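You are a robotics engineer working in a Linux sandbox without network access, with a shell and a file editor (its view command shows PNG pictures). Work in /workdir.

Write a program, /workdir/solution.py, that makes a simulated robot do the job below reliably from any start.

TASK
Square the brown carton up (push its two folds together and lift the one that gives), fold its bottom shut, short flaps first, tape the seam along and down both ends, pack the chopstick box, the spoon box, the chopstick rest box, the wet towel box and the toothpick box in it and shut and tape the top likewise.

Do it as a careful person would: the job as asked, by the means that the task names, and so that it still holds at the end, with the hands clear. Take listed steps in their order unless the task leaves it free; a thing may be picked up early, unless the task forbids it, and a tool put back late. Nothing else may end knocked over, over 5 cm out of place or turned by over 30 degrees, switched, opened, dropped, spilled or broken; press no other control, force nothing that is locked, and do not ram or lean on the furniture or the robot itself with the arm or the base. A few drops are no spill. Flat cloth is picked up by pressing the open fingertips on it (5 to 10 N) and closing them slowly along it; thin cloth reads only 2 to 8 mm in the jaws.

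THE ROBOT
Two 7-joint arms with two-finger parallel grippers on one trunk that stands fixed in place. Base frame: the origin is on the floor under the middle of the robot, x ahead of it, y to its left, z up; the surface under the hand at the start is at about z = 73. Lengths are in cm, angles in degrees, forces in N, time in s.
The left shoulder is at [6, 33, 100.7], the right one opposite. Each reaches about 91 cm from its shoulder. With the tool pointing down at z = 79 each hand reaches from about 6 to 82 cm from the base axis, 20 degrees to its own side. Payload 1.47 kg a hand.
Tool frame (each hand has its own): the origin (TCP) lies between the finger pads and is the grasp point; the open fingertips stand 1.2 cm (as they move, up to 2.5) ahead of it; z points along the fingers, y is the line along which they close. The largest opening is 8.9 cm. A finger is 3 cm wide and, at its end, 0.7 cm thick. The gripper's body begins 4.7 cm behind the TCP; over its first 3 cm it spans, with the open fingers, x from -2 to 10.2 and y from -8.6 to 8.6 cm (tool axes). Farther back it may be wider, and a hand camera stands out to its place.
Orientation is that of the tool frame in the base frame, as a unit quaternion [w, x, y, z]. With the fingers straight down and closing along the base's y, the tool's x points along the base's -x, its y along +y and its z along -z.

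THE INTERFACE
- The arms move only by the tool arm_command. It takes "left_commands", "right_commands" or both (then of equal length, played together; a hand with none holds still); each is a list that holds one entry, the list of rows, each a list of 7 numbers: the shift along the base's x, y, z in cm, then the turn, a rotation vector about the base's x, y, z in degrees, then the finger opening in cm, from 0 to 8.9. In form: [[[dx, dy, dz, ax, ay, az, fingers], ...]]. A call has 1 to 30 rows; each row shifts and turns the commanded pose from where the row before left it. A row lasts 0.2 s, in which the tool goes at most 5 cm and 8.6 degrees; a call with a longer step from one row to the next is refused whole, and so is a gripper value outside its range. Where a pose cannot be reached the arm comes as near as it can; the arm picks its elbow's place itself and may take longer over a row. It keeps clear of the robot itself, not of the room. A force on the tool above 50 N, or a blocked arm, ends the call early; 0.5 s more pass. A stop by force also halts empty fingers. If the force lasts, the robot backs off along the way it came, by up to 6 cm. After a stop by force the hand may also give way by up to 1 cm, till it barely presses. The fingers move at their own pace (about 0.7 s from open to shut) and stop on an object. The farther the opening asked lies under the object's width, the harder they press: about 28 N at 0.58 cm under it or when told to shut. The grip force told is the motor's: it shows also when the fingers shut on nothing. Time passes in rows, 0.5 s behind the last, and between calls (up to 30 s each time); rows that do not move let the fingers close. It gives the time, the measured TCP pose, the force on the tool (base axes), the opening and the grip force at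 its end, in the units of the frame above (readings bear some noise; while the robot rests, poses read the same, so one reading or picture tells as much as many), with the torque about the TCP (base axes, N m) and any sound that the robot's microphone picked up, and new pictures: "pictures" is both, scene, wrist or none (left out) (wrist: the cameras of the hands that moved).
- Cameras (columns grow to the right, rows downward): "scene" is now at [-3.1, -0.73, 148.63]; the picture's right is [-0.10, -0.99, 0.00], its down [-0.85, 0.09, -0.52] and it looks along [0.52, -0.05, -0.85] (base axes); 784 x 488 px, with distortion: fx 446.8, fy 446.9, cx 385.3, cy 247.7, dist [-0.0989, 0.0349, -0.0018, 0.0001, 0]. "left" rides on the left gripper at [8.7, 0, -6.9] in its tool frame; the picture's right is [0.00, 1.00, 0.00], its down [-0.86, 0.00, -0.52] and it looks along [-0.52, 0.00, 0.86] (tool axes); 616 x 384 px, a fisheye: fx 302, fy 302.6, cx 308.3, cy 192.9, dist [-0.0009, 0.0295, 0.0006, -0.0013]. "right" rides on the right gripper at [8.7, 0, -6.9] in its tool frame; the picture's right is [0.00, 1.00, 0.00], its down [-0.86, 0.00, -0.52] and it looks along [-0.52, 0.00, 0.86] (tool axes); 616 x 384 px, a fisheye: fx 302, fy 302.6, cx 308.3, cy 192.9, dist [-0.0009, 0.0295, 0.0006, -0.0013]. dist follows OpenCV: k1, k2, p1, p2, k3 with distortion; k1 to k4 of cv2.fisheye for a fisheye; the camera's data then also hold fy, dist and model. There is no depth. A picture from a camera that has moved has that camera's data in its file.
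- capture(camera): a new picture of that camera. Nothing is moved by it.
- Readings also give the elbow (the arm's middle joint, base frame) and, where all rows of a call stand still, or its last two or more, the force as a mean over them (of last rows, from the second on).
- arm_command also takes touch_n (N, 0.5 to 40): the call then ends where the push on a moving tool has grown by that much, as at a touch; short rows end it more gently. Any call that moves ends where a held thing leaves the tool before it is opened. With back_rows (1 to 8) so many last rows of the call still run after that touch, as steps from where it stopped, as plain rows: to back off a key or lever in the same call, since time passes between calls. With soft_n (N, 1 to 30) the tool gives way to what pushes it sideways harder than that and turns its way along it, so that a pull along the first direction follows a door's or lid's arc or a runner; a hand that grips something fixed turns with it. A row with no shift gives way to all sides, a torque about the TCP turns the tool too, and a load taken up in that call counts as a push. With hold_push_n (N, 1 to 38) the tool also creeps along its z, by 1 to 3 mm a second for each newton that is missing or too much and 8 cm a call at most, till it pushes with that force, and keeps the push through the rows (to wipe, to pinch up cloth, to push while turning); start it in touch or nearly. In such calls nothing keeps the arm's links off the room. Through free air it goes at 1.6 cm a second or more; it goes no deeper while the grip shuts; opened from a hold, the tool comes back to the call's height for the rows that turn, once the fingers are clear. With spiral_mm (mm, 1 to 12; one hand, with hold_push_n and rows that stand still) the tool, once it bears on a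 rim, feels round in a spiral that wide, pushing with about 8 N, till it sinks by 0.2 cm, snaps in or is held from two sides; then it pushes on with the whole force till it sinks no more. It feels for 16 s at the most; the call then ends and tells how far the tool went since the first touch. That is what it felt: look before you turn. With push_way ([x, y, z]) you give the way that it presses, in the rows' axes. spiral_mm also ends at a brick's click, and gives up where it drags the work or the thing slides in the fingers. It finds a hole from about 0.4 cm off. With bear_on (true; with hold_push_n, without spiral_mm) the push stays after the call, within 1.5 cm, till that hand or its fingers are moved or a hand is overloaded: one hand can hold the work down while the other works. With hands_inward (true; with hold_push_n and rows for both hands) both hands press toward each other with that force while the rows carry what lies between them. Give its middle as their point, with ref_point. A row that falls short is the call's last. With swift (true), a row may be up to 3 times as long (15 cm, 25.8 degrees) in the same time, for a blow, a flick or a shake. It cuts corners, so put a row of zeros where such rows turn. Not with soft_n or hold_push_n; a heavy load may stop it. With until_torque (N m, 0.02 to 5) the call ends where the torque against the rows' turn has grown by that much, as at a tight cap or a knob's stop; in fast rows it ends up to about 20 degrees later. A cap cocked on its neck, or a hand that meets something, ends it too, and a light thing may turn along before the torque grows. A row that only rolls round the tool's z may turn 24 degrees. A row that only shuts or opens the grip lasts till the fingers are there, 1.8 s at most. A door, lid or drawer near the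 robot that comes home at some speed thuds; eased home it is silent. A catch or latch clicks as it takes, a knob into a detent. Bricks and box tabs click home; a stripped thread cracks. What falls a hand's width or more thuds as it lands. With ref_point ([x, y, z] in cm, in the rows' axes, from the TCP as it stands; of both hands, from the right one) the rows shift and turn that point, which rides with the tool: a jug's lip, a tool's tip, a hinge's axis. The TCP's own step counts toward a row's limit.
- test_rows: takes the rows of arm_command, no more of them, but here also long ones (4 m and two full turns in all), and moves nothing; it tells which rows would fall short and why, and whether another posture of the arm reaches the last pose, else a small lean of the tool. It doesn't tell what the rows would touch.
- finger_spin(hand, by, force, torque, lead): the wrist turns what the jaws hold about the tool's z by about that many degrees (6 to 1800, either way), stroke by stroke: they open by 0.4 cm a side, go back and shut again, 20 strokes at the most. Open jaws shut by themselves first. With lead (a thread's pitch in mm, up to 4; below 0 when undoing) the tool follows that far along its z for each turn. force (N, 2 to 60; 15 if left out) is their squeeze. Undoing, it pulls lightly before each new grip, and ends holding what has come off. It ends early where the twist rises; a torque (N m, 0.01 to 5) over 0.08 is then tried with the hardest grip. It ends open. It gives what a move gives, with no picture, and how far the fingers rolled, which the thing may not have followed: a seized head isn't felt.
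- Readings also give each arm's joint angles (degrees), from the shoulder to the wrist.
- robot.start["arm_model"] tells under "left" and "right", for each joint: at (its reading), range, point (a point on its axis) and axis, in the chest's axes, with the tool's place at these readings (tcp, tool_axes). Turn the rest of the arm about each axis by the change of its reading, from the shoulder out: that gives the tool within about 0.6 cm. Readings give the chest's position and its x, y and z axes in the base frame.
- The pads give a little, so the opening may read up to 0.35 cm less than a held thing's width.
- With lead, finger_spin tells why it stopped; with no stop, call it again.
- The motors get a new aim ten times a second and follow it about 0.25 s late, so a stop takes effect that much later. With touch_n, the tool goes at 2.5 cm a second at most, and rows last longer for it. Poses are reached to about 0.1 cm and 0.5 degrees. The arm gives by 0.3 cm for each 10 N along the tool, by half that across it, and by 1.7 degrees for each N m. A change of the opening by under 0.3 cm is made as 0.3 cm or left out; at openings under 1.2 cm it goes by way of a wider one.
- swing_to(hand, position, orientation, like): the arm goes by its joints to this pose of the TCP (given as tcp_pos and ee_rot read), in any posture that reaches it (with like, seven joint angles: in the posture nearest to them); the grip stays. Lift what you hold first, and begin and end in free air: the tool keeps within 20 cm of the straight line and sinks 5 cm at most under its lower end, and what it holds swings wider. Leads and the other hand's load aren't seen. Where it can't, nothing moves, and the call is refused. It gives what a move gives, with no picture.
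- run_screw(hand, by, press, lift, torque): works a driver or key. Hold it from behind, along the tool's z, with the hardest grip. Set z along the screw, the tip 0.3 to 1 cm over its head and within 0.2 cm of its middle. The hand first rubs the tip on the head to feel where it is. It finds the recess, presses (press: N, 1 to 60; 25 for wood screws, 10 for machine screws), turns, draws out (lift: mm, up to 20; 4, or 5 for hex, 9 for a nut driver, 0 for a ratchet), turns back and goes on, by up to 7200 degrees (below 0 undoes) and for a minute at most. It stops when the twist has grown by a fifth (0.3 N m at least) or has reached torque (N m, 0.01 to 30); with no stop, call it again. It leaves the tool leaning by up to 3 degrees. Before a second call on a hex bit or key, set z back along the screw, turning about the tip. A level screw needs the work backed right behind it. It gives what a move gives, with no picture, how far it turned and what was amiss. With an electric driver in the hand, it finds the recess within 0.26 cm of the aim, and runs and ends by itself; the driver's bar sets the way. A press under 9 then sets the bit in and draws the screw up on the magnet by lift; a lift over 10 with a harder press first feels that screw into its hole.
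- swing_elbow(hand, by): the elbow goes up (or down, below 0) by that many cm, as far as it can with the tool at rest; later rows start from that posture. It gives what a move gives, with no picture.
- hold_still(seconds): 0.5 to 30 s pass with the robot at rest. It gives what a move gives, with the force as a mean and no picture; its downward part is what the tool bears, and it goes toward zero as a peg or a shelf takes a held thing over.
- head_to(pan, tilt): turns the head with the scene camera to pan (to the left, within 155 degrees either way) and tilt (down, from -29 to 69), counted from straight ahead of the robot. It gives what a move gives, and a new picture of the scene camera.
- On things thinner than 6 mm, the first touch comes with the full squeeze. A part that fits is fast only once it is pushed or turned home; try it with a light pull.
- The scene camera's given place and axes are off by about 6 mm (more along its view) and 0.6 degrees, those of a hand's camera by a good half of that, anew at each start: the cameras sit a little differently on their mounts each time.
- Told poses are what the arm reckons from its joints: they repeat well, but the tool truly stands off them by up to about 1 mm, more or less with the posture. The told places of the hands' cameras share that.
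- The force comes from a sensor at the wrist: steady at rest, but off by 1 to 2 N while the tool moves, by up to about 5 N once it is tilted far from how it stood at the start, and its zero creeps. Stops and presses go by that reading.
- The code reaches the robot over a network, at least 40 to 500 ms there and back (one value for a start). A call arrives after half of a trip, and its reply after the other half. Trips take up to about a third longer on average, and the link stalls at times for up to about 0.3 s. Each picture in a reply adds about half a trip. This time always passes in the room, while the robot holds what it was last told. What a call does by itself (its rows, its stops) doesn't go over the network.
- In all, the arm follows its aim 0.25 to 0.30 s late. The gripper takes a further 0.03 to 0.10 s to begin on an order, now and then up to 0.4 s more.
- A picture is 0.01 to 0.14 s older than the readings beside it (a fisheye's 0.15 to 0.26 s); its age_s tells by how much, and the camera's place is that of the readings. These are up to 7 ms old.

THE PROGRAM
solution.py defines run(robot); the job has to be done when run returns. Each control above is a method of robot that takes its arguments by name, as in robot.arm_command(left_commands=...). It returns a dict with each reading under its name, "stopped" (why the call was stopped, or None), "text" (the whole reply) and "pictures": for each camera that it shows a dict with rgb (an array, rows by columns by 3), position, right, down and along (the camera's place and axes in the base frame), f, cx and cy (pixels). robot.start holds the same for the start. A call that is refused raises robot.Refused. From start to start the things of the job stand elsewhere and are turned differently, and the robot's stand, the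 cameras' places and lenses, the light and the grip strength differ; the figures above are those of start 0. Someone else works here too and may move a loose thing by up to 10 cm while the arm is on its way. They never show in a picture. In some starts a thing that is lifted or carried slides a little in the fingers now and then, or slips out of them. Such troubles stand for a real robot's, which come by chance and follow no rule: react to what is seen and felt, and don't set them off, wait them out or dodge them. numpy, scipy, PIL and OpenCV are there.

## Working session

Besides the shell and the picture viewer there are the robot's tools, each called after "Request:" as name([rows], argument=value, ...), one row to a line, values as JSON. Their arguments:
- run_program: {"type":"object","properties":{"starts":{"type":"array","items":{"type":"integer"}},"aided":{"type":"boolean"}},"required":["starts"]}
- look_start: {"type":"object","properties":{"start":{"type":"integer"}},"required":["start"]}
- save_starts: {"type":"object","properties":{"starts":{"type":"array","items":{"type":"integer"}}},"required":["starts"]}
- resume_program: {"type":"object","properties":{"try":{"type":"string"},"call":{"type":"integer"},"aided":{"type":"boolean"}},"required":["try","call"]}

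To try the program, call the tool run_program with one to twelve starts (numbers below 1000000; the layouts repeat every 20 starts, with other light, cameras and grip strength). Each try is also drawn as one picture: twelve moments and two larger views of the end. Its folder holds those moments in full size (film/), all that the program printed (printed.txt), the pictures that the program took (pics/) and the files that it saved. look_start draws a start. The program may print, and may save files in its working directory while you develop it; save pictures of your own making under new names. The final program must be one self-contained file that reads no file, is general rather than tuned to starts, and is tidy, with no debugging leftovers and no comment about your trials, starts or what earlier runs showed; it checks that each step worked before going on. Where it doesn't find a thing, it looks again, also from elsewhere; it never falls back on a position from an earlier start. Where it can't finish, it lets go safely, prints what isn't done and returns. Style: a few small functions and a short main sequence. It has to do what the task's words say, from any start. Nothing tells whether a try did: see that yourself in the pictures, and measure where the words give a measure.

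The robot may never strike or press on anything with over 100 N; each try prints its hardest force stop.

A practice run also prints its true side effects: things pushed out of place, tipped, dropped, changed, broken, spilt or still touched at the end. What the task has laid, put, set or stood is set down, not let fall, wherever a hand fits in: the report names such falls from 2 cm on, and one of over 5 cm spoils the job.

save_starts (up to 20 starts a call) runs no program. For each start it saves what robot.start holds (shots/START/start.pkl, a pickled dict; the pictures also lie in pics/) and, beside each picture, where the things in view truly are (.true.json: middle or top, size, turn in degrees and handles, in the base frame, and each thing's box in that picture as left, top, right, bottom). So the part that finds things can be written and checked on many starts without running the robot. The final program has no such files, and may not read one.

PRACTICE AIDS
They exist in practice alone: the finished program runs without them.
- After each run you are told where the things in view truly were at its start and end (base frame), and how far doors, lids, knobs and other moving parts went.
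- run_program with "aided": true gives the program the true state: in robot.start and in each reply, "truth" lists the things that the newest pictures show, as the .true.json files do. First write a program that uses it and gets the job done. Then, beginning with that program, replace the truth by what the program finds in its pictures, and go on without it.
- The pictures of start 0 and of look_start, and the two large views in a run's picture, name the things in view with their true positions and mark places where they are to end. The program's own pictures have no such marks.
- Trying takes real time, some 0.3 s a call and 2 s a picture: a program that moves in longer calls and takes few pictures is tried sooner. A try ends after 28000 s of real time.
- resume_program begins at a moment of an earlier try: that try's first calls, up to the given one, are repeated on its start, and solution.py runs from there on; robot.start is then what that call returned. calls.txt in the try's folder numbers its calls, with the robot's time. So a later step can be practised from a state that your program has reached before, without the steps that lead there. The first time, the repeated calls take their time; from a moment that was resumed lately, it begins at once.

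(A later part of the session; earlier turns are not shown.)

Request:
run_program(starts=[111,112,113,114,115,116,117,119,120,121,127,130])

```text
start 111: the program ran to its end; ended at 1232 s after 588 calls; force stops 0; side effects: none; picture: runs/055_start111/film.png
truly, at the start (base frame, cm): brown carton middle [40.1, 17.2, 74.0], turned -90.0 degrees; chopstick box middle [40.9, -34.3, 75.3], turned 0.0 degrees; brown carton inside top [35.7, 17.1, 82.6], turned -90.0 degrees; spoon box middle [28.7, 40.1, 75.6], turned -88.0 degrees; chopstick rest box middle [36.7, 39.6, 75.3], turned -93.0 degrees; wet towel box middle [44.7, 40.2, 75.6], turned -89.0 degrees; toothpick box middle [54.7, 41.2, 75.4], turned 71.0 degrees; brown carton back top flap middle [49.6, 0.2, 75.0], turned to 0.0 degrees (shut 90.0, open 0.0); brown carton back wall middle [40.2, 0.2, 75.0], turned to 178.0 degrees (shut 90.0, open 0.0); teal prep board middle [40.7, 7.7, 73.4], turned -90.0 degrees; brown carton front top flap middle [49.5, 17.2, 74.0], turned to 0.0 degrees (shut 90.0, open 0.0); brown carton back bottom flap middle [30.8, 0.1, 75.0], turned to 0.0 degrees (shut 90.0, open 0.0); brown carton left top flap middle [49.1, 20.7, 74.7], turned to 0.0 degrees (shut 90.0, open 0.0); brown carton left wall middle [40.1, 20.7, 74.7], turned to 2.0 degrees (shut 90.0, open 0.0); brown carton front bottom flap middle [30.7, 17.1, 74.0], turned to 0.0 degrees (shut 90.0, open 0.0); carton leaflet middle [69.6, 20.3, 86.3], turned -90.0 degrees
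truly, at the end (base frame, cm): brown carton middle [58.2, 1.9, 79.0], turned -89.0 degrees; brown carton left top flap middle [49.4, 9.6, 83.7], turned to 90.0 degrees (shut 90.0, open 0.0); brown carton right top flap middle [49.6, -6.1, 83.7], turned to 90.0 degrees (shut 90.0, open 0.0); brown carton back top flap middle [45.1, 1.7, 84.1], turned to 90.3 degrees (shut 90.0, open 0.0); brown carton left wall middle [49.3, 13.9, 79.0], turned to 89.9 degrees (shut 90.0, open 0.0); red tape gun middle [41.1, -21.7, 76.7], turned 1.0 degrees; brown carton right wall middle [49.7, -10.4, 79.0], turned to 89.9 degrees (shut 90.0, open 0.0)
truly, parts that move: brown carton back top flap turns from 90 (shut) to 0 (open) degrees: 0 at the start, -1.5 to 90.3 on the way, 90.3 at the end; brown carton back wall turns from 90 (shut) to 0 (open) degrees: 178 at the start, 45 to 178 on the way, 90.1 at the end; brown carton front top flap turns from 90 (shut) to 0 (open) degrees: 0 at the start, -2.2 to 90.3 on the way, 90.2 at the end; brown carton back bottom flap turns from 90 (shut) to 0 (open) degrees: 0 at the start, 0 to 90.3 on the way, 90 at the end; brown carton left top flap turns from 90 (shut) to 0 (open) degrees: 0 at the start, 0 to 97.2 on the way, 90 at the end; brown carton left wall turns from 90 (shut) to 0 (open) degrees: 2 at the start, 2 to 135 on the way, 89.9 at the end; brown carton front bottom flap turns from 90 (shut) to 0 (open) degrees: 0 at the start, -1.3 to 90.3 on the way, 90 at the end; brown carton left bottom flap turns from 90 (shut) to 0 (open) degrees: 0 at the start, 0 to 97.3 on the way, 89.7 at the end

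start 112: the program ran to its end; ended at 1148 s after 526 calls; force stops 0; side effects: none; picture: runs/055_start112/film.png
truly, at the start (base frame, cm): chopstick box middle [48.5, -42.9, 75.3], turned 1.0 degrees; brown carton inside top [40.4, 8.9, 82.6], turned -89.0 degrees; spoon box middle [33.3, 31.8, 75.6], turned -87.0 degrees; chopstick rest box middle [40.9, 34.6, 75.3], turned -83.0 degrees; wet towel box middle [49.3, 32.0, 75.6], turned -88.0 degrees; toothpick box middle [61.7, 34.6, 75.4], turned 172.0 degrees; brown carton back wall middle [45.1, -8.0, 75.0], turned to 178.0 degrees (shut 90.0, open 0.0); brown carton back top flap middle [54.5, -7.9, 75.0], turned to 0.0 degrees (shut 90.0, open 0.0); brown carton back bottom flap middle [35.7, -8.1, 75.0], turned to 0.0 degrees (shut 90.0, open 0.0); teal prep board middle [45.5, -0.5, 73.4], turned -89.0 degrees; brown carton front top flap middle [54.3, 9.1, 74.0], turned to 0.0 degrees (shut 90.0, open 0.0); brown carton left wall middle [44.8, 12.5, 74.7], turned to 2.0 degrees (shut 90.0, open 0.0); brown carton front bottom flap middle [35.5, 8.9, 74.0], turned to 0.0 degrees (shut 90.0, open 0.0); red tape gun middle [45.7, -30.0, 76.7], turned 1.0 degrees; brown carton left top flap middle [53.8, 12.6, 74.7], turned to 0.0 degrees (shut 90.0, open 0.0); brown carton left bottom flap middle [35.9, 12.4, 74.7], turned to 0.0 degrees (shut 90.0, open 0.0)
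truly, at the end (base frame, cm): brown carton middle [61.8, 0.0, 79.0], turned -90.0 degrees; brown carton right top flap middle [53.0, -7.9, 83.7], turned to 90.0 degrees (shut 90.0, open 0.0); brown carton left top flap middle [53.1, 7.9, 83.7], turned to 90.0 degrees (shut 90.0, open 0.0); brown carton back top flap middle [48.7, 0.0, 84.1], turned to 90.3 degrees (shut 90.0, open 0.0)
truly, parts that move: brown carton back wall turns from 90 (shut) to 0 (open) degrees: 178 at the start, 45 to 178 on the way, 90.2 at the end; brown carton back top flap turns from 90 (shut) to 0 (open) degrees: 0 at the start, -1.4 to 90.3 on the way, 90.3 at the end; brown carton back bottom flap turns from 90 (shut) to 0 (open) degrees: 0 at the start, 0 to 90.3 on the way, 90 at the end; brown carton front top flap turns from 90 (shut) to 0 (open) degrees: 0 at the start, -2.6 to 90.3 on the way, 90.2 at the end; brown carton left wall turns from 90 (shut) to 0 (open) degrees: 2 at the start, 2 to 135 on the way, 89.8 at the end; brown carton front bottom flap turns from 90 (shut) to 0 (open) degrees: 0 at the start, -1.5 to 90.3 on the way, 90 at the end; brown carton left top flap turns from 90 (shut) to 0 (open) degrees: 0 at the start, 0 to 95.8 on the way, 90 at the end; brown carton left bottom flap turns from 90 (shut) to 0 (open) degrees: 0 at the start, 0 to 96.9 on the way, 89.7 at the end

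start 113: the program ran to its end; ended at 1073 s after 526 calls; force stops 0; side effects: none; picture: runs/055_start113/film.png
truly, at the start (base frame, cm): brown carton middle [44.8, -2.4, 74.0], turned -91.0 degrees; chopstick box middle [38.2, -56.0, 75.3], turned -15.0 degrees; brown carton inside top [40.3, -2.3, 82.6], turned -91.0 degrees; spoon box middle [33.7, 20.8, 75.6], turned -89.0 degrees; chopstick rest box middle [42.5, 16.8, 75.3], turned 97.0 degrees; wet towel box middle [49.7, 20.6, 75.6], turned -90.0 degrees; toothpick box middle [58.8, 13.8, 75.4], turned 36.0 degrees; brown carton back wall middle [44.6, -19.3, 75.0], turned to 178.0 degrees (shut 90.0, open 0.0); brown carton back bottom flap middle [35.2, -19.2, 75.0], turned to 0.0 degrees (shut 90.0, open 0.0); brown carton back top flap middle [53.9, -19.5, 75.0], turned to 0.0 degrees (shut 90.0, open 0.0); teal prep board middle [45.2, -11.9, 73.4], turned -91.0 degrees; red tape gun middle [44.6, -41.3, 76.7], turned -1.0 degrees; brown carton front bottom flap middle [35.4, -2.2, 74.0], turned to 0.0 degrees (shut 90.0, open 0.0); brown carton left wall middle [44.8, 1.2, 74.7], turned to 2.0 degrees (shut 90.0, open 0.0); brown carton left bottom flap middle [35.8, 1.3, 74.7], turned to 0.0 degrees (shut 90.0, open 0.0); brown carton front top flap middle [54.1, -2.5, 74.0], turned to 0.0 degrees (shut 90.0, open 0.0)
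truly, at the end (base frame, cm): brown carton middle [62.4, -8.5, 79.0], turned -99.0 degrees; brown carton right top flap middle [52.6, -15.0, 83.7], turned to 90.0 degrees (shut 90.0, open 0.0); brown carton back top flap middle [49.4, -6.5, 84.1], turned to 90.3 degrees (shut 90.0, open 0.0); brown carton right wall middle [51.9, -19.2, 79.0], turned to 89.9 degrees (shut 90.0, open 0.0); brown carton front top flap middle [58.1, -7.8, 84.1], turned to 90.2 degrees (shut 90.0, open 0.0)
truly, parts that move: brown carton back wall turns from 90 (shut) to 0 (open) degrees: 178 at the start, 45 to 178 on the way, 90.1 at the end; brown carton back bottom flap turns from 90 (shut) to 0 (open) degrees: 0 at the start, -3 to 90.3 on the way, 90 at the end; brown carton back top flap turns from 90 (shut) to 0 (open) degrees: 0 at the start, -1.5 to 90.3 on the way, 90.3 at the end; brown carton front bottom flap turns from 90 (shut) to 0 (open) degrees: 0 at the start, -4 to 90.3 on the way, 90 at the end; brown carton left wall turns from 90 (shut) to 0 (open) degrees: 2 at the start, 2 to 135 on the way, 89.9 at the end; brown carton left bottom flap turns from 90 (shut) to 0 (open) degrees: 0 at the start, 0 to 95.2 on the way, 89.7 at the end; brown carton front top flap turns from 90 (shut) to 0 (open) degrees: 0 at the start, -3.4 to 90.3 on the way, 90.2 at the end; brown carton right wall turns from 90 (shut) to 0 (open) degrees: 2 at the start, 2 to 93.7 on the way, 89.9 at the end

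start 114: the program ran to its end; ended at 1088 s after 523 calls; force stops 0; side effects: none; picture: runs/055_start114/film.png
truly, at the start (base frame, cm): brown carton middle [48.9, 21.1, 74.0], turned -89.0 degrees; chopstick box middle [59.1, -34.8, 75.2], turned 176.0 degrees; brown carton inside top [44.4, 21.0, 82.6], turned -89.0 degrees; spoon box middle [37.1, 43.8, 75.6], turned -87.0 degrees; chopstick rest box middle [45.1, 43.5, 75.3], turned -92.0 degrees; wet towel box middle [53.1, 44.2, 75.6], turned -88.0 degrees; toothpick box middle [61.9, 37.0, 75.4], turned -17.0 degrees; brown carton back top flap middle [58.6, 4.3, 75.0], turned to 0.0 degrees (shut 90.0, open 0.0); brown carton back wall middle [49.3, 4.1, 75.0], turned to 178.0 degrees (shut 90.0, open 0.0); red tape gun middle [50.1, -17.9, 76.7], turned 1.0 degrees; brown carton back bottom flap middle [39.9, 3.9, 75.0], turned to 0.0 degrees (shut 90.0, open 0.0); teal prep board middle [49.6, 11.6, 73.4], turned -89.0 degrees; brown carton left bottom flap middle [39.8, 24.4, 74.7], turned to 0.0 degrees (shut 90.0, open 0.0); brown carton front bottom flap middle [39.5, 20.8, 74.0], turned to 0.0 degrees (shut 90.0, open 0.0); brown carton left wall middle [48.8, 24.6, 74.7], turned to 2.0 degrees (shut 90.0, open 0.0); brown carton front top flap middle [58.3, 21.3, 74.0], turned to 0.0 degrees (shut 90.0, open 0.0)
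truly, at the end (base frame, cm): brown carton middle [62.4, 6.4, 79.0], turned -84.0 degrees; brown carton left top flap middle [53.0, 13.3, 83.7], turned to 90.0 degrees (shut 90.0, open 0.0); brown carton back top flap middle [49.5, 5.0, 84.1], turned to 90.3 degrees (shut 90.0, open 0.0); brown carton left wall middle [52.5, 17.6, 79.0], turned to 89.8 degrees (shut 90.0, open 0.0)
truly, parts that move: brown carton back top flap turns from 90 (shut) to 0 (open) degrees: 0 at the start, -1.5 to 90.3 on the way, 90.3 at the end; brown carton back wall turns from 90 (shut) to 0 (open) degrees: 178 at the start, 45 to 178 on the way, 90.2 at the end; brown carton back bottom flap turns from 90 (shut) to 0 (open) degrees: 0 at the start, 0 to 90.3 on the way, 90 at the end; brown carton left bottom flap turns from 90 (shut) to 0 (open) degrees: 0 at the start, 0 to 98.2 on the way, 89.7 at the end; brown carton front bottom flap turns from 90 (shut) to 0 (open) degrees: 0 at the start, 0 to 90.3 on the way, 90 at the end; brown carton left wall turns from 90 (shut) to 0 (open) degrees: 2 at the start, 2 to 135 on the way, 89.8 at the end; brown carton front top flap turns from 90 (shut) to 0 (open) degrees: 0 at the start, -2.5 to 90.3 on the way, 90.2 at the end; brown carton right wall turns from 90 (shut) to 0 (open) degrees: 2 at the start, 2 to 93.7 on the way, 89.8 at the end

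start 115: the program ran to its end; ended at 1091 s after 540 calls; force stops 0; side effects: none; picture: runs/055_start115/film.png
truly, at the start (base frame, cm): brown carton middle [49.1, 14.0, 74.0], turned -90.0 degrees; chopstick box middle [49.2, -37.5, 75.3], turned 0.0 degrees; brown carton inside top [44.7, 14.1, 82.6], turned -90.0 degrees; spoon box middle [35.2, 39.2, 75.6], turned 92.0 degrees; chopstick rest box middle [46.0, 36.6, 75.3], turned -93.0 degrees; wet towel box middle [56.1, 44.5, 75.6], turned -47.0 degrees; toothpick box middle [62.2, 30.7, 75.4], turned -127.0 degrees; brown carton back wall middle [49.0, -2.9, 75.0], turned to 178.0 degrees (shut 90.0, open 0.0); brown carton back bottom flap middle [39.6, -2.9, 75.0], turned to 0.0 degrees (shut 90.0, open 0.0); teal prep board middle [49.5, 4.5, 73.4], turned -90.0 degrees; brown carton back top flap middle [58.4, -3.0, 75.0], turned to 0.0 degrees (shut 90.0, open 0.0); brown carton front bottom flap middle [39.7, 14.1, 74.0], turned to 0.0 degrees (shut 90.0, open 0.0); brown carton left wall middle [49.1, 17.6, 74.7], turned to 2.0 degrees (shut 90.0, open 0.0); brown carton left bottom flap middle [40.1, 17.6, 74.7], turned to 0.0 degrees (shut 90.0, open 0.0); brown carton front top flap middle [58.5, 14.0, 74.0], turned to 0.0 degrees (shut 90.0, open 0.0); brown carton left top flap middle [58.1, 17.5, 74.7], turned to 0.0 degrees (shut 90.0, open 0.0)
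truly, at the end (base frame, cm): brown carton middle [62.2, -0.2, 79.0], turned -91.0 degrees; brown carton right top flap middle [53.4, -8.0, 83.7], turned to 90.0 degrees (shut 90.0, open 0.0); brown carton left top flap middle [53.6, 7.7, 83.7], turned to 90.0 degrees (shut 90.0, open 0.0); brown carton back top flap middle [49.1, -0.1, 84.1], turned to 90.3 degrees (shut 90.0, open 0.0)
truly, parts that move: brown carton back wall turns from 90 (shut) to 0 (open) degrees: 178 at the start, 45 to 178 on the way, 90.2 at the end; brown carton back bottom flap turns from 90 (shut) to 0 (open) degrees: 0 at the start, 0 to 90.3 on the way, 90 at the end; brown carton back top flap turns from 90 (shut) to 0 (open) degrees: 0 at the start, -2.3 to 90.3 on the way, 90.3 at the end; brown carton front bottom flap turns from 90 (shut) to 0 (open) degrees: 0 at the start, -2 to 90.3 on the way, 90 at the end; brown carton left wall turns from 90 (shut) to 0 (open) degrees: 2 at the start, 2 to 135 on the way, 89.8 at the end; brown carton left bottom flap turns from 90 (shut) to 0 (open) degrees: 0 at the start, 0 to 97 on the way, 89.7 at the end; brown carton front top flap turns from 90 (shut) to 0 (open) degrees: 0 at the start, -2.1 to 90.3 on the way, 90.2 at the end; brown carton left top flap turns from 90 (shut) to 0 (open) degrees: 0 at the start, 0 to 96.5 on the way, 90 at the end

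start 116: the program ran to its end; ended at 1019 s after 504 calls; force stops 0; side effects: none; picture: runs/055_start116/film.png
truly, at the start (base frame, cm): brown carton middle [39.1, 9.1, 74.0], turned -91.0 degrees; chopstick box middle [38.6, -46.8, 75.3], turned -146.0 degrees; brown carton inside top [34.7, 9.1, 82.6], turned -91.0 degrees; spoon box middle [24.6, 30.8, 75.6], turned -95.0 degrees; chopstick rest box middle [37.1, 34.7, 75.3], turned -121.0 degrees; wet towel box middle [54.6, 39.4, 75.6], turned 77.0 degrees; toothpick box middle [52.8, 23.6, 75.4], turned -4.0 degrees; brown carton back top flap middle [48.4, -8.0, 75.0], turned to 0.0 degrees (shut 90.0, open 0.0); brown carton back wall middle [39.0, -7.9, 75.0], turned to 178.0 degrees (shut 90.0, open 0.0); teal prep board middle [39.5, -0.4, 73.4], turned -91.0 degrees; brown carton front top flap middle [48.5, 9.0, 74.0], turned to 0.0 degrees (shut 90.0, open 0.0); brown carton back bottom flap middle [29.6, -7.8, 75.0], turned to 0.0 degrees (shut 90.0, open 0.0); brown carton left top flap middle [48.2, 12.5, 74.7], turned to 0.0 degrees (shut 90.0, open 0.0); brown carton left wall middle [39.2, 12.6, 74.7], turned to 2.0 degrees (shut 90.0, open 0.0); brown carton front bottom flap middle [29.8, 9.2, 74.0], turned to 0.0 degrees (shut 90.0, open 0.0); red tape gun middle [39.1, -29.9, 76.7], turned -1.0 degrees
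truly, at the end (base frame, cm): brown carton middle [56.7, -0.2, 79.0], turned -90.0 degrees; brown carton right top flap middle [48.0, -8.0, 83.7], turned to 90.0 degrees (shut 90.0, open 0.0); brown carton left top flap middle [48.0, 7.7, 83.7], turned to 90.0 degrees (shut 90.0, open 0.0); brown carton back top flap middle [43.7, -0.2, 84.1], turned to 90.3 degrees (shut 90.0, open 0.0); brown carton right wall middle [48.0, -12.4, 79.0], turned to 89.8 degrees (shut 90.0, open 0.0); brown carton left wall middle [48.0, 12.0, 79.0], turned to 89.8 degrees (shut 90.0, open 0.0); red tape gun middle [39.7, -29.7, 76.7], turned 1.0 degrees
truly, parts that move: brown carton back top flap turns from 90 (shut) to 0 (open) degrees: 0 at the start, -1.6 to 90.3 on the way, 90.3 at the end; brown carton back wall turns from 90 (shut) to 0 (open) degrees: 178 at the start, 45 to 178 on the way, 90.2 at the end; brown carton front top flap turns from 90 (shut) to 0 (open) degrees: 0 at the start, -2.5 to 90.3 on the way, 90.2 at the end; brown carton back bottom flap turns from 90 (shut) to 0 (open) degrees: 0 at the start, 0 to 90.3 on the way, 90 at the end; brown carton left top flap turns from 90 (shut) to 0 (open) degrees: 0 at the start, 0 to 97 on the way, 90 at the end; brown carton left wall turns from 90 (shut) to 0 (open) degrees: 2 at the start, 2 to 135 on the way, 89.8 at the end; brown carton front bottom flap turns from 90 (shut) to 0 (open) degrees: 0 at the start, -1.4 to 90.3 on the way, 90 at the end; brown carton right wall turns from 90 (shut) to 0 (open) degrees: 2 at the start, 2 to 93.7 on the way, 89.8 at the end

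start 117: the program ran to its end; ended at 1123 s after 486 calls; force stops 0; side effects: none; picture: runs/055_start117/film.png
truly, at the start (base frame, cm): brown carton middle [39.5, 13.5, 74.0], turned -90.0 degrees; chopstick box middle [40.0, -38.0, 75.3], turned 0.0 degrees; brown carton inside top [35.0, 13.5, 82.6], turned -90.0 degrees; spoon box middle [23.6, 41.2, 75.6], turned -90.0 degrees; chopstick rest box middle [36.2, 36.0, 75.3], turned -93.0 degrees; wet towel box middle [44.2, 36.5, 75.6], turned -89.0 degrees; toothpick box middle [56.7, 39.7, 75.4], turned 39.0 degrees; brown carton back top flap middle [48.9, -3.5, 75.0], turned to 0.0 degrees (shut 90.0, open 0.0); brown carton back wall middle [39.5, -3.5, 75.0], turned to 178.0 degrees (shut 90.0, open 0.0); teal prep board middle [40.0, 4.0, 73.4], turned -90.0 degrees; brown carton front top flap middle [48.9, 13.5, 74.0], turned to 0.0 degrees (shut 90.0, open 0.0); carton leaflet middle [73.3, 7.9, 86.3], turned -95.0 degrees; brown carton left top flap middle [48.5, 17.0, 74.7], turned to 0.0 degrees (shut 90.0, open 0.0); brown carton back bottom flap middle [30.1, -3.5, 75.0], turned to 0.0 degrees (shut 90.0, open 0.0); brown carton left wall middle [39.5, 17.0, 74.7], turned to 2.0 degrees (shut 90.0, open 0.0); red tape gun middle [39.9, -25.5, 76.7], turned 0.0 degrees
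truly, at the end (base frame, cm): brown carton middle [55.3, -0.2, 79.0], turned -90.0 degrees; brown carton right top flap middle [46.5, -8.0, 83.7], turned to 90.0 degrees (shut 90.0, open 0.0); brown carton left top flap middle [46.6, 7.7, 83.7], turned to 90.0 degrees (shut 90.0, open 0.0); brown carton back top flap middle [42.2, -0.1, 84.1], turned to 90.3 degrees (shut 90.0, open 0.0); brown carton right wall middle [46.5, -12.3, 79.0], turned to 89.8 degrees (shut 90.0, open 0.0); brown carton left wall middle [46.7, 12.1, 79.0], turned to 89.8 degrees (shut 90.0, open 0.0); red tape gun middle [40.0, -25.4, 76.7], turned 1.0 degrees; brown carton front top flap middle [50.9, -0.1, 84.1], turned to 90.1 degrees (shut 90.0, open 0.0)
truly, parts that move: brown carton back top flap turns from 90 (shut) to 0 (open) degrees: 0 at the start, -2.1 to 90.3 on the way, 90.3 at the end; brown carton back wall turns from 90 (shut) to 0 (open) degrees: 178 at the start, 45 to 178 on the way, 90.2 at the end; brown carton front top flap turns from 90 (shut) to 0 (open) degrees: 0 at the start, -2.5 to 90.3 on the way, 90.1 at the end; brown carton left top flap turns from 90 (shut) to 0 (open) degrees: 0 at the start, 0 to 97.4 on the way, 90 at the end; brown carton back bottom flap turns from 90 (shut) to 0 (open) degrees: 0 at the start, 0 to 90.3 on the way, 90 at the end; brown carton left wall turns from 90 (shut) to 0 (open) degrees: 2 at the start, 2 to 135 on the way, 89.8 at the end; brown carton right wall turns from 90 (shut) to 0 (open) degrees: 2 at the start, 2 to 93.6 on the way, 89.8 at the end; brown carton right bottom flap turns from 90 (shut) to 0 (open) degrees: -0 at the start, -0 to 96.7 on the way, 89.7 at the end

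start 119: the program ran to its end; ended at 1037 s after 506 calls; force stops 0; side effects: none; picture: runs/055_start119/film.png
truly, at the start (base frame, cm): brown carton middle [40.1, -3.6, 74.0], turned -90.0 degrees; chopstick box middle [50.4, -51.6, 75.3], turned -10.0 degrees; brown carton inside top [35.6, -3.6, 82.6], turned -90.0 degrees; spoon box middle [28.7, 21.8, 75.6], turned -88.0 degrees; chopstick rest box middle [36.7, 21.3, 75.3], turned -93.0 degrees; wet towel box middle [44.7, 21.8, 75.6], turned -89.0 degrees; toothpick box middle [57.4, 15.8, 75.4], turned -79.0 degrees; brown carton back wall middle [40.0, -20.6, 75.0], turned to 178.0 degrees (shut 90.0, open 0.0); brown carton back top flap middle [49.4, -20.6, 75.0], turned to 0.0 degrees (shut 90.0, open 0.0); teal prep board middle [40.4, -10.7, 73.4], turned -90.0 degrees; brown carton back bottom flap middle [30.6, -20.5, 75.0], turned to 0.0 degrees (shut 90.0, open 0.0); brown carton front top flap middle [49.4, -3.7, 74.0], turned to 0.0 degrees (shut 90.0, open 0.0); brown carton left wall middle [40.1, -0.1, 74.7], turned to 2.0 degrees (shut 90.0, open 0.0); brown carton left top flap middle [49.1, -0.1, 74.7], turned to 0.0 degrees (shut 90.0, open 0.0); brown carton front bottom flap middle [30.7, -3.6, 74.0], turned to 0.0 degrees (shut 90.0, open 0.0); brown carton left bottom flap middle [31.1, 0.0, 74.7], turned to 0.0 degrees (shut 90.0, open 0.0)
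truly, at the end (base frame, cm): brown carton middle [57.2, -7.0, 79.0], turned -97.0 degrees; brown carton right top flap middle [47.7, -13.8, 83.7], turned to 90.0 degrees (shut 90.0, open 0.0); brown carton back top flap middle [44.2, -5.5, 84.1], turned to 90.3 degrees (shut 90.0, open 0.0); brown carton right wall middle [47.2, -18.1, 79.0], turned to 89.9 degrees (shut 90.0, open 0.0); brown carton front top flap middle [52.9, -6.5, 84.1], turned to 90.2 degrees (shut 90.0, open 0.0); brown carton left top flap middle [49.5, 1.8, 83.7], turned to 90.0 degrees (shut 90.0, open 0.0); brown carton back wall middle [40.0, -5.1, 79.0], turned to 90.1 degrees (shut 90.0, open 0.0)
truly, parts that move: brown carton back wall turns from 90 (shut) to 0 (open) degrees: 178 at the start, 45 to 178 on the way, 90.1 at the end; brown carton back top flap turns from 90 (shut) to 0 (open) degrees: 0 at the start, -1.4 to 90.3 on the way, 90.3 at the end; brown carton back bottom flap turns from 90 (shut) to 0 (open) degrees: 0 at the start, 0 to 90.3 on the way, 90 at the end; brown carton front top flap turns from 90 (shut) to 0 (open) degrees: 0 at the start, -2.3 to 90.3 on the way, 90.2 at the end; brown carton left wall turns from 90 (shut) to 0 (open) degrees: 2 at the start, 2 to 135 on the way, 89.9 at the end; brown carton left top flap turns from 90 (shut) to 0 (open) degrees: 0 at the start, 0 to 95.9 on the way, 90 at the end; brown carton front bottom flap turns from 90 (shut) to 0 (open) degrees: 0 at the start, -1.1 to 90.3 on the way, 90 at the end; brown carton left bottom flap turns from 90 (shut) to 0 (open) degrees: 0 at the start, 0 to 95.6 on the way, 89.7 at the end

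start 120: the program ran to its end; ended at 1089 s after 496 calls; force stops 0; side effects: none; picture: runs/055_start120/film.png
truly, at the start (base frame, cm): chopstick box middle [47.3, -44.5, 75.3], turned 166.0 degrees; brown carton inside top [39.1, 10.6, 82.6], turned -90.0 degrees; spoon box middle [32.3, 33.6, 75.6], turned -88.0 degrees; chopstick rest box middle [40.3, 33.1, 75.3], turned -93.0 degrees; wet towel box middle [48.4, 36.8, 75.6], turned 74.0 degrees; toothpick box middle [59.9, 30.8, 75.4], turned -14.0 degrees; brown carton back top flap middle [52.9, -6.4, 75.0], turned to 0.0 degrees (shut 90.0, open 0.0); brown carton back wall middle [43.5, -6.4, 75.0], turned to 178.0 degrees (shut 90.0, open 0.0); teal prep board middle [44.1, 1.1, 73.4], turned -90.0 degrees; brown carton front top flap middle [52.9, 10.6, 74.0], turned to 0.0 degrees (shut 90.0, open 0.0); brown carton left top flap middle [52.6, 14.1, 74.7], turned to 0.0 degrees (shut 90.0, open 0.0); brown carton left wall middle [43.6, 14.1, 74.7], turned to 2.0 degrees (shut 90.0, open 0.0); brown carton back bottom flap middle [34.2, -6.4, 75.0], turned to 0.0 degrees (shut 90.0, open 0.0); brown carton front bottom flap middle [34.2, 10.6, 74.0], turned to 0.0 degrees (shut 90.0, open 0.0); brown carton left bottom flap middle [34.6, 14.1, 74.7], turned to 0.0 degrees (shut 90.0, open 0.0); carton leaflet middle [80.9, 10.2, 86.3], turned -91.0 degrees
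truly, at the end (base frame, cm): brown carton middle [61.3, -0.1, 79.0], turned -90.0 degrees; brown carton right top flap middle [52.6, -8.0, 83.7], turned to 90.0 degrees (shut 90.0, open 0.0); brown carton left top flap middle [52.7, 7.7, 83.7], turned to 90.0 degrees (shut 90.0, open 0.0); brown carton back top flap middle [48.3, -0.1, 84.1], turned to 90.3 degrees (shut 90.0, open 0.0); red tape gun middle [44.1, -28.1, 76.7], turned 1.0 degrees
truly, parts that move: brown carton back top flap turns from 90 (shut) to 0 (open) degrees: 0 at the start, -1.4 to 90.3 on the way, 90.3 at the end; brown carton back wall turns from 90 (shut) to 0 (open) degrees: 178 at the start, 45 to 178 on the way, 90.1 at the end; brown carton front top flap turns from 90 (shut) to 0 (open) degrees: 0 at the start, -3 to 90.3 on the way, 90.2 at the end; brown carton left top flap turns from 90 (shut) to 0 (open) degrees: 0 at the start, 0 to 95.6 on the way, 90 at the end; brown carton left wall turns from 90 (shut) to 0 (open) degrees: 2 at the start, 2 to 135 on the way, 89.9 at the end; brown carton back bottom flap turns from 90 (shut) to 0 (open) degrees: 0 at the start, 0 to 90.3 on the way, 90 at the end; brown carton front bottom flap turns from 90 (shut) to 0 (open) degrees: 0 at the start, -1.4 to 90.3 on the way, 90 at the end; brown carton left bottom flap turns from 90 (shut) to 0 (open) degrees: 0 at the start, 0 to 95.3 on the way, 89.7 at the end

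start 121: the program ran to its end; ended at 1114 s after 537 calls; force stops 0; side effects: none; picture: runs/055_start121/film.png
truly, at the start (base frame, cm): brown carton middle [65.5, 10.5, 74.0], turned -90.0 degrees; chopstick box middle [70.1, -44.4, 75.3], turned 146.0 degrees; brown carton inside top [61.0, 10.6, 82.6], turned -90.0 degrees; spoon box middle [54.4, 33.6, 75.6], turned -88.0 degrees; chopstick rest box middle [62.4, 33.0, 75.3], turned -93.0 degrees; wet towel box middle [70.4, 33.5, 75.6], turned -89.0 degrees; toothpick box middle [78.6, 37.1, 75.4], turned -168.0 degrees; brown carton back bottom flap middle [56.0, -6.4, 75.0], turned to 0.0 degrees (shut 90.0, open 0.0); brown carton right bottom flap middle [56.3, -9.9, 74.3], turned to -0.0 degrees (shut 90.0, open 0.0); brown carton back wall middle [65.3, -6.5, 75.0], turned to 178.0 degrees (shut 90.0, open 0.0); brown carton front bottom flap middle [56.1, 10.6, 74.0], turned to 0.0 degrees (shut 90.0, open 0.0)
truly, at the end (base frame, cm): brown carton middle [68.6, -0.1, 79.0], turned -90.0 degrees
truly, parts that move: brown carton back bottom flap turns from 90 (shut) to 0 (open) degrees: 0 at the start, 0 to 90.3 on the way, 90 at the end; brown carton right bottom flap turns from 90 (shut) to 0 (open) degrees: -0 at the start, -0 to 96.8 on the way, 89.7 at the end; brown carton back wall turns from 90 (shut) to 0 (open) degrees: 178 at the start, 45 to 178 on the way, 90.2 at the end; brown carton front bottom flap turns from 90 (shut) to 0 (open) degrees: 0 at the start, -1.7 to 90.3 on the way, 90 at the end; brown carton back top flap turns from 90 (shut) to 0 (open) degrees: 0 at the start, -1.5 to 90.3 on the way, 90.3 at the end; brown carton right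 wall turns from 90 (shut) to 0 (open) degrees: 2 at the start, 2 to 93.6 on the way, 89.8 at the end; brown carton right top flap turns from 90 (shut) to 0 (open) degrees: -0 at the start, -0 to 96.7 on the way, 90 at the end; brown carton front top flap turns from 90 (shut) to 0 (open) degrees: 0 at the start, -2.6 to 90.3 on the way, 90.2 at the end

start 127: the program ran to its end; ended at 1114 s after 522 calls; force stops 0; side effects: none; picture: runs/055_start127/film.png
truly, at the start (base frame, cm): brown carton middle [44.7, 4.0, 74.0], turned -89.0 degrees; chopstick box middle [41.0, -51.3, 75.3], turned -162.0 degrees; brown carton inside top [40.3, 4.0, 82.6], turned -89.0 degrees; spoon box middle [30.0, 33.5, 75.6], turned 100.0 degrees; chopstick rest box middle [41.2, 26.5, 75.3], turned -92.0 degrees; wet towel box middle [52.2, 27.4, 75.6], turned -111.0 degrees; toothpick box middle [63.3, 28.4, 75.3], turned 174.0 degrees; brown carton back bottom flap middle [35.5, -13.1, 75.0], turned to 0.0 degrees (shut 90.0, open 0.0); brown carton back wall middle [44.9, -13.0, 75.0], turned to 178.0 degrees (shut 90.0, open 0.0); teal prep board middle [45.3, -5.5, 73.4], turned -89.0 degrees; brown carton back top flap middle [54.3, -12.9, 75.0], turned to 0.0 degrees (shut 90.0, open 0.0); brown carton left wall middle [44.7, 7.5, 74.7], turned to 2.0 degrees (shut 90.0, open 0.0); brown carton front bottom flap middle [35.4, 3.9, 74.0], turned to 0.0 degrees (shut 90.0, open 0.0); brown carton left top flap middle [53.7, 7.6, 74.7], turned to 0.0 degrees (shut 90.0, open 0.0); brown carton left bottom flap middle [35.7, 7.4, 74.7], turned to 0.0 degrees (shut 90.0, open 0.0); red tape gun middle [45.4, -35.0, 76.7], turned 1.0 degrees
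truly, at the end (base frame, cm): brown carton middle [62.3, -1.4, 79.0], turned -92.0 degrees; brown carton right top flap middle [53.3, -9.0, 83.7], turned to 90.0 degrees (shut 90.0, open 0.0); brown carton left top flap middle [53.8, 6.8, 83.7], turned to 90.0 degrees (shut 90.0, open 0.0); brown carton back top flap middle [49.2, -1.0, 84.1], turned to 90.3 degrees (shut 90.0, open 0.0)
truly, parts that move: brown carton back bottom flap turns from 90 (shut) to 0 (open) degrees: 0 at the start, 0 to 90.3 on the way, 90 at the end; brown carton back wall turns from 90 (shut) to 0 (open) degrees: 178 at the start, 45 to 178 on the way, 90.2 at the end; brown carton back top flap turns from 90 (shut) to 0 (open) degrees: 0 at the start, -1.7 to 90.3 on the way, 90.3 at the end; brown carton left wall turns from 90 (shut) to 0 (open) degrees: 2 at the start, 2 to 135 on the way, 89.8 at the end; brown carton front bottom flap turns from 90 (shut) to 0 (open) degrees: 0 at the start, -2.1 to 90.3 on the way, 90 at the end; brown carton left top flap turns from 90 (shut) to 0 (open) degrees: 0 at the start, 0 to 97.9 on the way, 90 at the end; brown carton left bottom flap turns from 90 (shut) to 0 (open) degrees: 0 at the start, 0 to 98.3 on the way, 89.7 at the end; brown carton right wall turns from 90 (shut) to 0 (open) degrees: 2 at the start, 2 to 93.6 on the way, 89.8 at the end

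start 130: the program ran to its end; ended at 1038 s after 510 calls; force stops 0; side effects: none; picture: runs/055_start130/film.png
truly, at the start (base frame, cm): brown carton middle [44.3, 5.6, 74.0], turned -91.0 degrees; chopstick box middle [40.9, -50.4, 75.2], turned -6.0 degrees; brown carton inside top [39.9, 5.6, 82.6], turned -91.0 degrees; spoon box middle [30.3, 33.4, 75.6], turned 89.0 degrees; chopstick rest box middle [39.3, 31.6, 75.3], turned -91.0 degrees; wet towel box middle [48.9, 32.6, 75.6], turned -92.0 degrees; toothpick box middle [59.2, 33.8, 75.4], turned -118.0 degrees; brown carton back top flap middle [53.4, -11.6, 75.0], turned to 0.0 degrees (shut 90.0, open 0.0); brown carton back wall middle [44.1, -11.4, 75.0], turned to 178.0 degrees (shut 90.0, open 0.0); teal prep board middle [44.7, -4.0, 73.4], turned -91.0 degrees; brown carton front top flap middle [53.7, 5.4, 74.0], turned to 0.0 degrees (shut 90.0, open 0.0); brown carton left top flap middle [53.4, 8.9, 74.7], turned to 0.0 degrees (shut 90.0, open 0.0); brown carton back bottom flap middle [34.7, -11.3, 75.0], turned to 0.0 degrees (shut 90.0, open 0.0); brown carton left wall middle [44.4, 9.1, 74.7], turned to 2.0 degrees (shut 90.0, open 0.0); brown carton left bottom flap middle [35.4, 9.2, 74.7], turned to 0.0 degrees (shut 90.0, open 0.0); brown carton front bottom flap middle [34.9, 5.7, 74.0], turned to 0.0 degrees (shut 90.0, open 0.0)
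truly, at the end (base frame, cm): brown carton middle [61.7, -0.1, 79.0], turned -91.0 degrees; brown carton right top flap middle [52.9, -7.8, 83.7], turned to 90.0 degrees (shut 90.0, open 0.0); brown carton left top flap middle [53.1, 7.9, 83.7], turned to 90.0 degrees (shut 90.0, open 0.0); brown carton back top flap middle [48.7, 0.1, 84.1], turned to 90.3 degrees (shut 90.0, open 0.0)
truly, parts that move: brown carton back top flap turns from 90 (shut) to 0 (open) degrees: 0 at the start, -2.3 to 90.3 on the way, 90.3 at the end; brown carton back wall turns from 90 (shut) to 0 (open) degrees: 178 at the start, 45 to 178 on the way, 90.2 at the end; brown carton front top flap turns from 90 (shut) to 0 (open) degrees: 0 at the start, -2.5 to 90.3 on the way, 90.2 at the end; brown carton left top flap turns from 90 (shut) to 0 (open) degrees: 0 at the start, 0 to 97.4 on the way, 90 at the end; brown carton back bottom flap turns from 90 (shut) to 0 (open) degrees: 0 at the start, 0 to 90.3 on the way, 90 at the end; brown carton left wall turns from 90 (shut) to 0 (open) degrees: 2 at the start, 2 to 135 on the way, 89.8 at the end; brown carton left bottom flap turns from 90 (shut) to 0 (open) degrees: 0 at the start, 0 to 97 on the way, 89.7 at the end; brown carton front bottom flap turns from 90 (shut) to 0 (open) degrees: 0 at the start, -1.7 to 90.3 on the way, 90 at the end
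```

```bash
cd /workdir; sh dev/tri.sh 055 150; grep -h "set down" runs/055*/printed.txt | awk '{print $4}' | sort -n | tail -12 | tr '\n' ' '; cp solution.py dev/dbg_055.py; mkdir -p dev/v055; cd dev; cp base.py see.py dbg.py find.py square.py flip.py fold.py gun.py tape.py pack.py m.py v055/; ls ../runs/055_start111 ../runs/055_start111/film | head -40
```

```text
      1 111 The carton is packed and taped.
      1 112 The carton is packed and taped.
      1 113 pack: stopped in row 1 (left hand): the held thing left the tool; the commanded pose is now the measured one
      1 113 The carton is packed and taped.
      1 114 The carton is packed and taped.
      1 115 pack: stopped in row 11 (right hand): the held thing left the tool; the commanded pose is now the measured one
      1 115 The carton is packed and taped.
      1 116 The carton is packed and taped.
      1 117 The carton is packed and taped.
      1 119 The carton is packed and taped.
      1 120 The carton is packed and taped.
      1 121 The carton is packed and taped.
      1 127 The carton is packed and taped.
      1 130 The carton is packed and taped.
0.07 0.08 0.08 0.08 0.09 0.11 0.31 0.38 0.42 0.46 0.57 0.73 ../runs/055_start111:
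calls.txt
film
film.png
look001.pkl
look003.pkl
look004.pkl
look005.pkl
look006.pkl
look007.pkl
look008.pkl
look009.pkl
look010.pkl
look012.pkl
look013.pkl
look014.pkl
look015.pkl
look016.pkl
look018.pkl
look019.pkl
look020.pkl
look021.pkl
look022.pkl
look023.pkl
look024.pkl
look025.pkl
look026.pkl
look027.pkl
look028.pkl
look029.pkl
look030.pkl
look031.pkl
look032.pkl
look033.pkl
look034.pkl
look035.pkl
look036.pkl
look037.pkl
look038.pkl
look039.pkl
```

```bash
cd /workdir; ls runs/055_start111/film; python3 - <<'E'
from PIL import Image
im=Image.open('runs/055_start111/film.png'); print(im.size)
E
cat dev/tape.py
```

```text
00_0s.png
01_89s.png
02_161s.png
03_347s.png
04_515s.png
05_613s.png
06_739s.png
07_853s.png
08_904s.png
09_1033s.png
10_1143s.png
11_1232s.png
(1280, 1000)


# Taping

def pin(body, pose):
    """Press both long flaps shut with the left hand; return the carton's pose as it is then."""
    def fork(up):
        return tips(on_rim(pose)(7, 0, up + .6), leaning('left', pose, 25, Y), np.interp(up, [.5, 3], [8, 8.9]))

    body.prepare('left', [fork(14), fork(0)])
    body.go('left', fork(14), fork(7))
    body.go('left', fork(3), fork(.5), step=1)
    gone = body.press('left', -Z, 22)
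    dbg(body, 'angles')
    pinned = measure(body, pose)
    require(gone > .5 and np.linalg.norm(pinned.place - pose.place) < 2, 'the long flaps do not lie flat')
    return pinned


def rolling(pose, place, up, tilt=0, shift=0):
    """Waypoint that brings the gun's roller so far along and above the seam; shift moves the roller in the tool's frame."""
    axes = rot(Z, pose.yaw) @ rot(X, -tilt) @ frame(X, -Z)
    return on_rim(pose)(place, 0, up) - axes @ (vec(18.25, 3.35, 0) + shift), axes, 0


def tape(body, pose, shift):
    """Roll one strip up the right end, along the seam and down the left end, the left hand holding the carton."""
    rim, along = on_rim(pose), rot(Z, pose.yaw)[:, 1]

    def roller(place, up, tilt=0):
        return rolling(pose, place, up, tilt, shift)

    def roll(*way):
        blocked = body.go('right', *way, holding=True, step=.8, turn=4, touch_n=14)
        dbg(body, 'roll', body.pose('right')[0] + body.pose('right')[1] @ (vec(18.25, 3.35, 0) + shift) - rim(0, 0, 0), body.heard)
        require(not blocked and 'rip' in body.heard, 'the tape does not take')
        body.heard = ''

    def finger(place, out, up, lean=0):
        return tips(rim(place, out, up), rot(Z, pose.yaw) @ frame(X * sin(lean) - Z * cos(lean), X), 0)

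    over, back = [finger(42, 5, 25, 30), finger(22, 8, 29, 40), finger(1, 3, 23, 30), finger(0, 0, 3, 8)], []
    try:
        body.go('right', roller(-14.8, -6, -25), step=2, holding=True)
        dbg(body, 'gun')
        rest, body.heard = body.force('right'), ''
        wall = -14.8 + body.press('right', along, 6.5, 7, 4, rest)
        roll(roller(wall, 0, -25))
        body.go('right', roller(-13.1, 1.3, -15), roller(-12.2, 2.1, 5), roller(-11.2, 2, 15), step=1, turn=4, holding=True)
        level = 2
        for place, tilt in ((-7, 15), (-2, 15), (4, 30), (10, 54)):
            level -= body.press('right', -Z, 7.5, 25 - tilt / 4, 2.5, rest)
            if place == 4:
                body.go('left', *[shifted(body.aim['left'], off) for off in (Z * 3, Z * 12 + along * 12)], over[0])
            roll(roller(place, level, tilt))
        back = over[::-1]
        body.go('left', *over[1:], finger(0, 0, 1.2, 8))
        body.press('left', -Z, 18, most=2.5)
        level -= body.press('right', -Z, 7, 12, 1.2, rest)
        corner = [roller(place, level + up, 60) for place, up in ((13.6, .3), (14.5, -.9), (14.4, -2))]
        body.go('right', roller(12.4, level, 57), *corner, step=.7, turn=4, holding=True)
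        wall = 14.4 - body.press('right', -along, 6, 10, 3.2, rest)
        dbg(body, 'corner', body.heard)
        roll(roller(wall, -6, 60))
        dbg(body, 'gun')
        body.nudge('right', along * 2 + Z, step=1)
    finally:
        body.go('left', *back)
        body.retire('left')
        with suppress(OutOfReach):
            body.nudge('right', along * np.sign((body.aim['right'][0] - pose.place) @ along) + Z, step=1)
            body.nudge('right', Z * 9)
        body.go('right', roller(-5, 6, 10), roller(-20, 4))


def taped(body, pose):
    """Look at the carton from either end: does tape show all along the seam and down both end walls?"""
    rim, views, ratios = on_rim(pose), {}, []
    for hand, side in SIDE.items():
        axes = rot(Z, pose.yaw) @ rot(X, -30 * side) @ frame(X * sin(23) - Z * cos(23), X)
        views[hand] = [(rim(27 * side, 0, 21) - axes @ vec(8.7, 0, -6.9), axes, 8.9)]
        body.prepare(hand, views[hand])
    body.move(views)
    for hand, side in SIDE.items():
        lane = [(place, .3) for place in range(1, 12, 2)] + [(12.1, -1), (12.1, -3)]
        spots = np.array([[rim(place * side, across, up) for across in (-5.5, -1, 1, 5.5)] for place, up in lane])
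        picture = body.look(hand)
        red, _, blue = cv2.split(cv2.remap(blur(picture['rgb'], 2), pixels(picture, spots), None, cv2.INTER_LINEAR) + 1)
        ratios.append((blue / red)[:, 1:3].mean(1) / (blue / red)[:, ::3].mean(1))
        dbg(body, 'inspect', pose, ratios[-1])
    body.retire(*HANDS)
    return np.max(ratios) < .85


def lay_strip(body, pose, gun, home, passes):
    """Take the gun, tape the pinned carton and put the gun back; each new strip is aimed a little differently."""
    work = [rolling(pose, *stage) for stage in ((-20, 4), (-12, 2, -15), (0, 1, 20), (13, -6, 60))]
    seat = take_gun(body, gun, pose, work)
    try:
        body.go('right', rolling(pose, -16.5, -6, -25), step=2, holding=True)
        slide = (roller_in_hand(body) - seat) * [1, 0, 1]
        dbg(body, 'slide', slide)
        require(np.linalg.norm(slide) < 2.3, 'the tape gun has slid in the jaws')
        passes.append(False)
        tape(body, pose, slide + Z * (-.2, .3, .9)[len(passes) % 3])
        passes[-1] = True
    finally:
        if body.holds('right'):
            put_gun(body, home, pose)


def seal(body, guess, board, home, passes):
    """Tape the seam until the strip is seen to be whole; passes notes which strips were heard to be laid from end to end."""
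    while True:
        gun, pose = tidy_gun(body, board, home, guess), measure(body, guess)
        if passes and (taped(body, pose) or sum(passes) > 1):
            return
        lay_strip(body, pin(body, pose), gun, home, passes)
```

View /workdir/runs/055_start113/film.png

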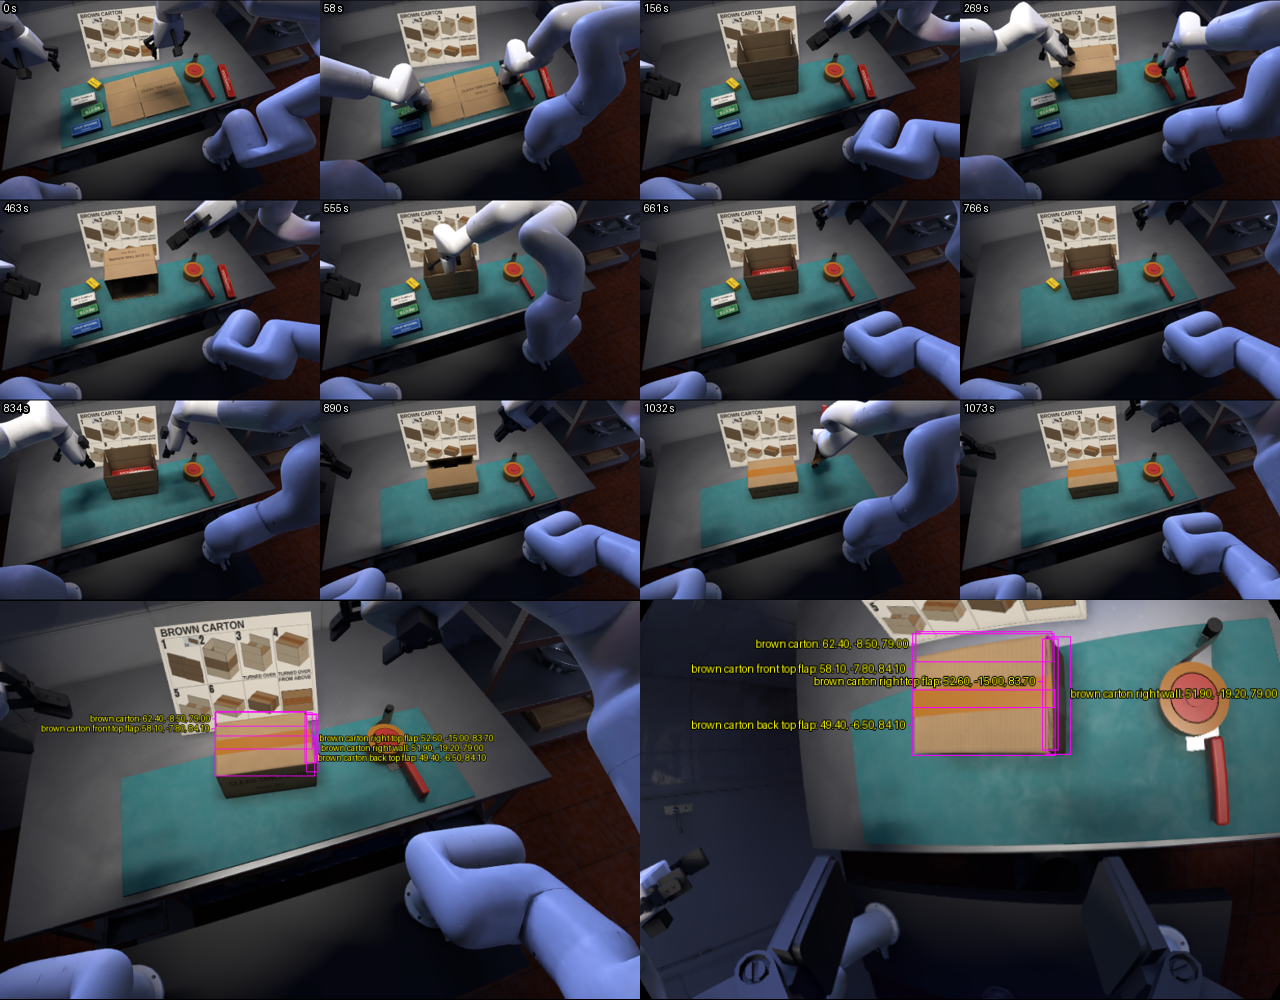

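```bash
cd /workdir; ls runs/055_start111/pics | tail -12; cat runs/055_start111/pics/$(ls runs/055_start111/pics | grep json | tail -1) | head -c 600; echo; cat dev/mont.py; grep -n "inspect" runs/055_start111/printed.txt | cut -c1-160; tail -12 runs/055_start111/calls.txt | cut -c1-140
```

```text
568_right.json
568_right.png
614_scene.json
614_scene.png
615_scene.json
615_scene.png
619_right.json
619_right.png
625_left.json
625_left.png
627_right.json
627_right.png
{"position": [49.82, -25.34, 104.98], "right": [0.0135, -0.8656, -0.5006], "down": [-0.9887, -0.0865, 0.1229], "along": [-0.1498, 0.4932, -0.8569], "f": 302.0, "cx": 308.3, "cy": 192.9, "fy": 302.6, "dist": [-0.0009, 0.0295, 0.0006, -0.0013], "model": "fisheye", "age_s": 0.231}
import sys
from PIL import Image, ImageDraw
def mont(out, files, cols=2, scale=1.0):
    ims=[Image.open(f).convert('RGB') for f in files]
    ims=[im.resize((int(im.width*scale),int(im.height*scale)),Image.LANCZOS) for im in ims]
    w=max(i.width for i in ims); h=max(i.height for i in ims)
    W=Image.new('RGB',(w*cols,h*((len(ims)+cols-1)//cols)))
    for j,im in enumerate(ims):
        ImageDraw.Draw(im).text((3,3),files[j].split('/')[-1],fill=(255,255,0))
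        W.paste(im,((j%cols)*w,(j//cols)*h))
    W.save(out)
if __name__=='__main__':
    mont(sys.argv[1], sys.argv[4:], int(sys.argv[2]), float(sys.argv[3]))
74:  421 inspect HALF_SHUT [48.8  1.7] 2.0 q 0.41 0.42 0.43 0.45 0.46 0.49 0.63 0.61 err None
75:  423 inspect HALF_SHUT [48.8  1.7] 2.0 q 0.44 0.45 0.45 0.46 0.48 0.49 0.59 0.57 err None
202: 1049 inspect SHUT [49.1  1.9] 1.5 q 0.40 0.41 0.43 0.44 0.45 0.48 0.64 0.71 err None
203: 1051 inspect SHUT [49.1  1.9] 1.5 q 0.43 0.44 0.45 0.46 0.48 0.51 0.81 0.85 err None
237: 1229 inspect SHUT [49.5  1.8] 0.9 q 0.41 0.42 0.43 0.45 0.47 0.49 0.70 0.72 err None
238: 1230 inspect SHUT [49.5  1.8] 0.9 q 0.43 0.44 0.44 0.46 0.48 0.50 0.83 0.83 err None
577 1215.9 s arm_command
578 1217.0 s hold_still
579 1217.2 s capture
580 1221.0 s arm_command
581 1222.5 s swing_to
582 1224.8 s swing_to
583 1227.5 s arm_command
584 1228.7 s hold_still
585 1228.8 s capture
586 1230.1 s hold_still
587 1230.2 s capture
588 1232.4 s arm_command
```

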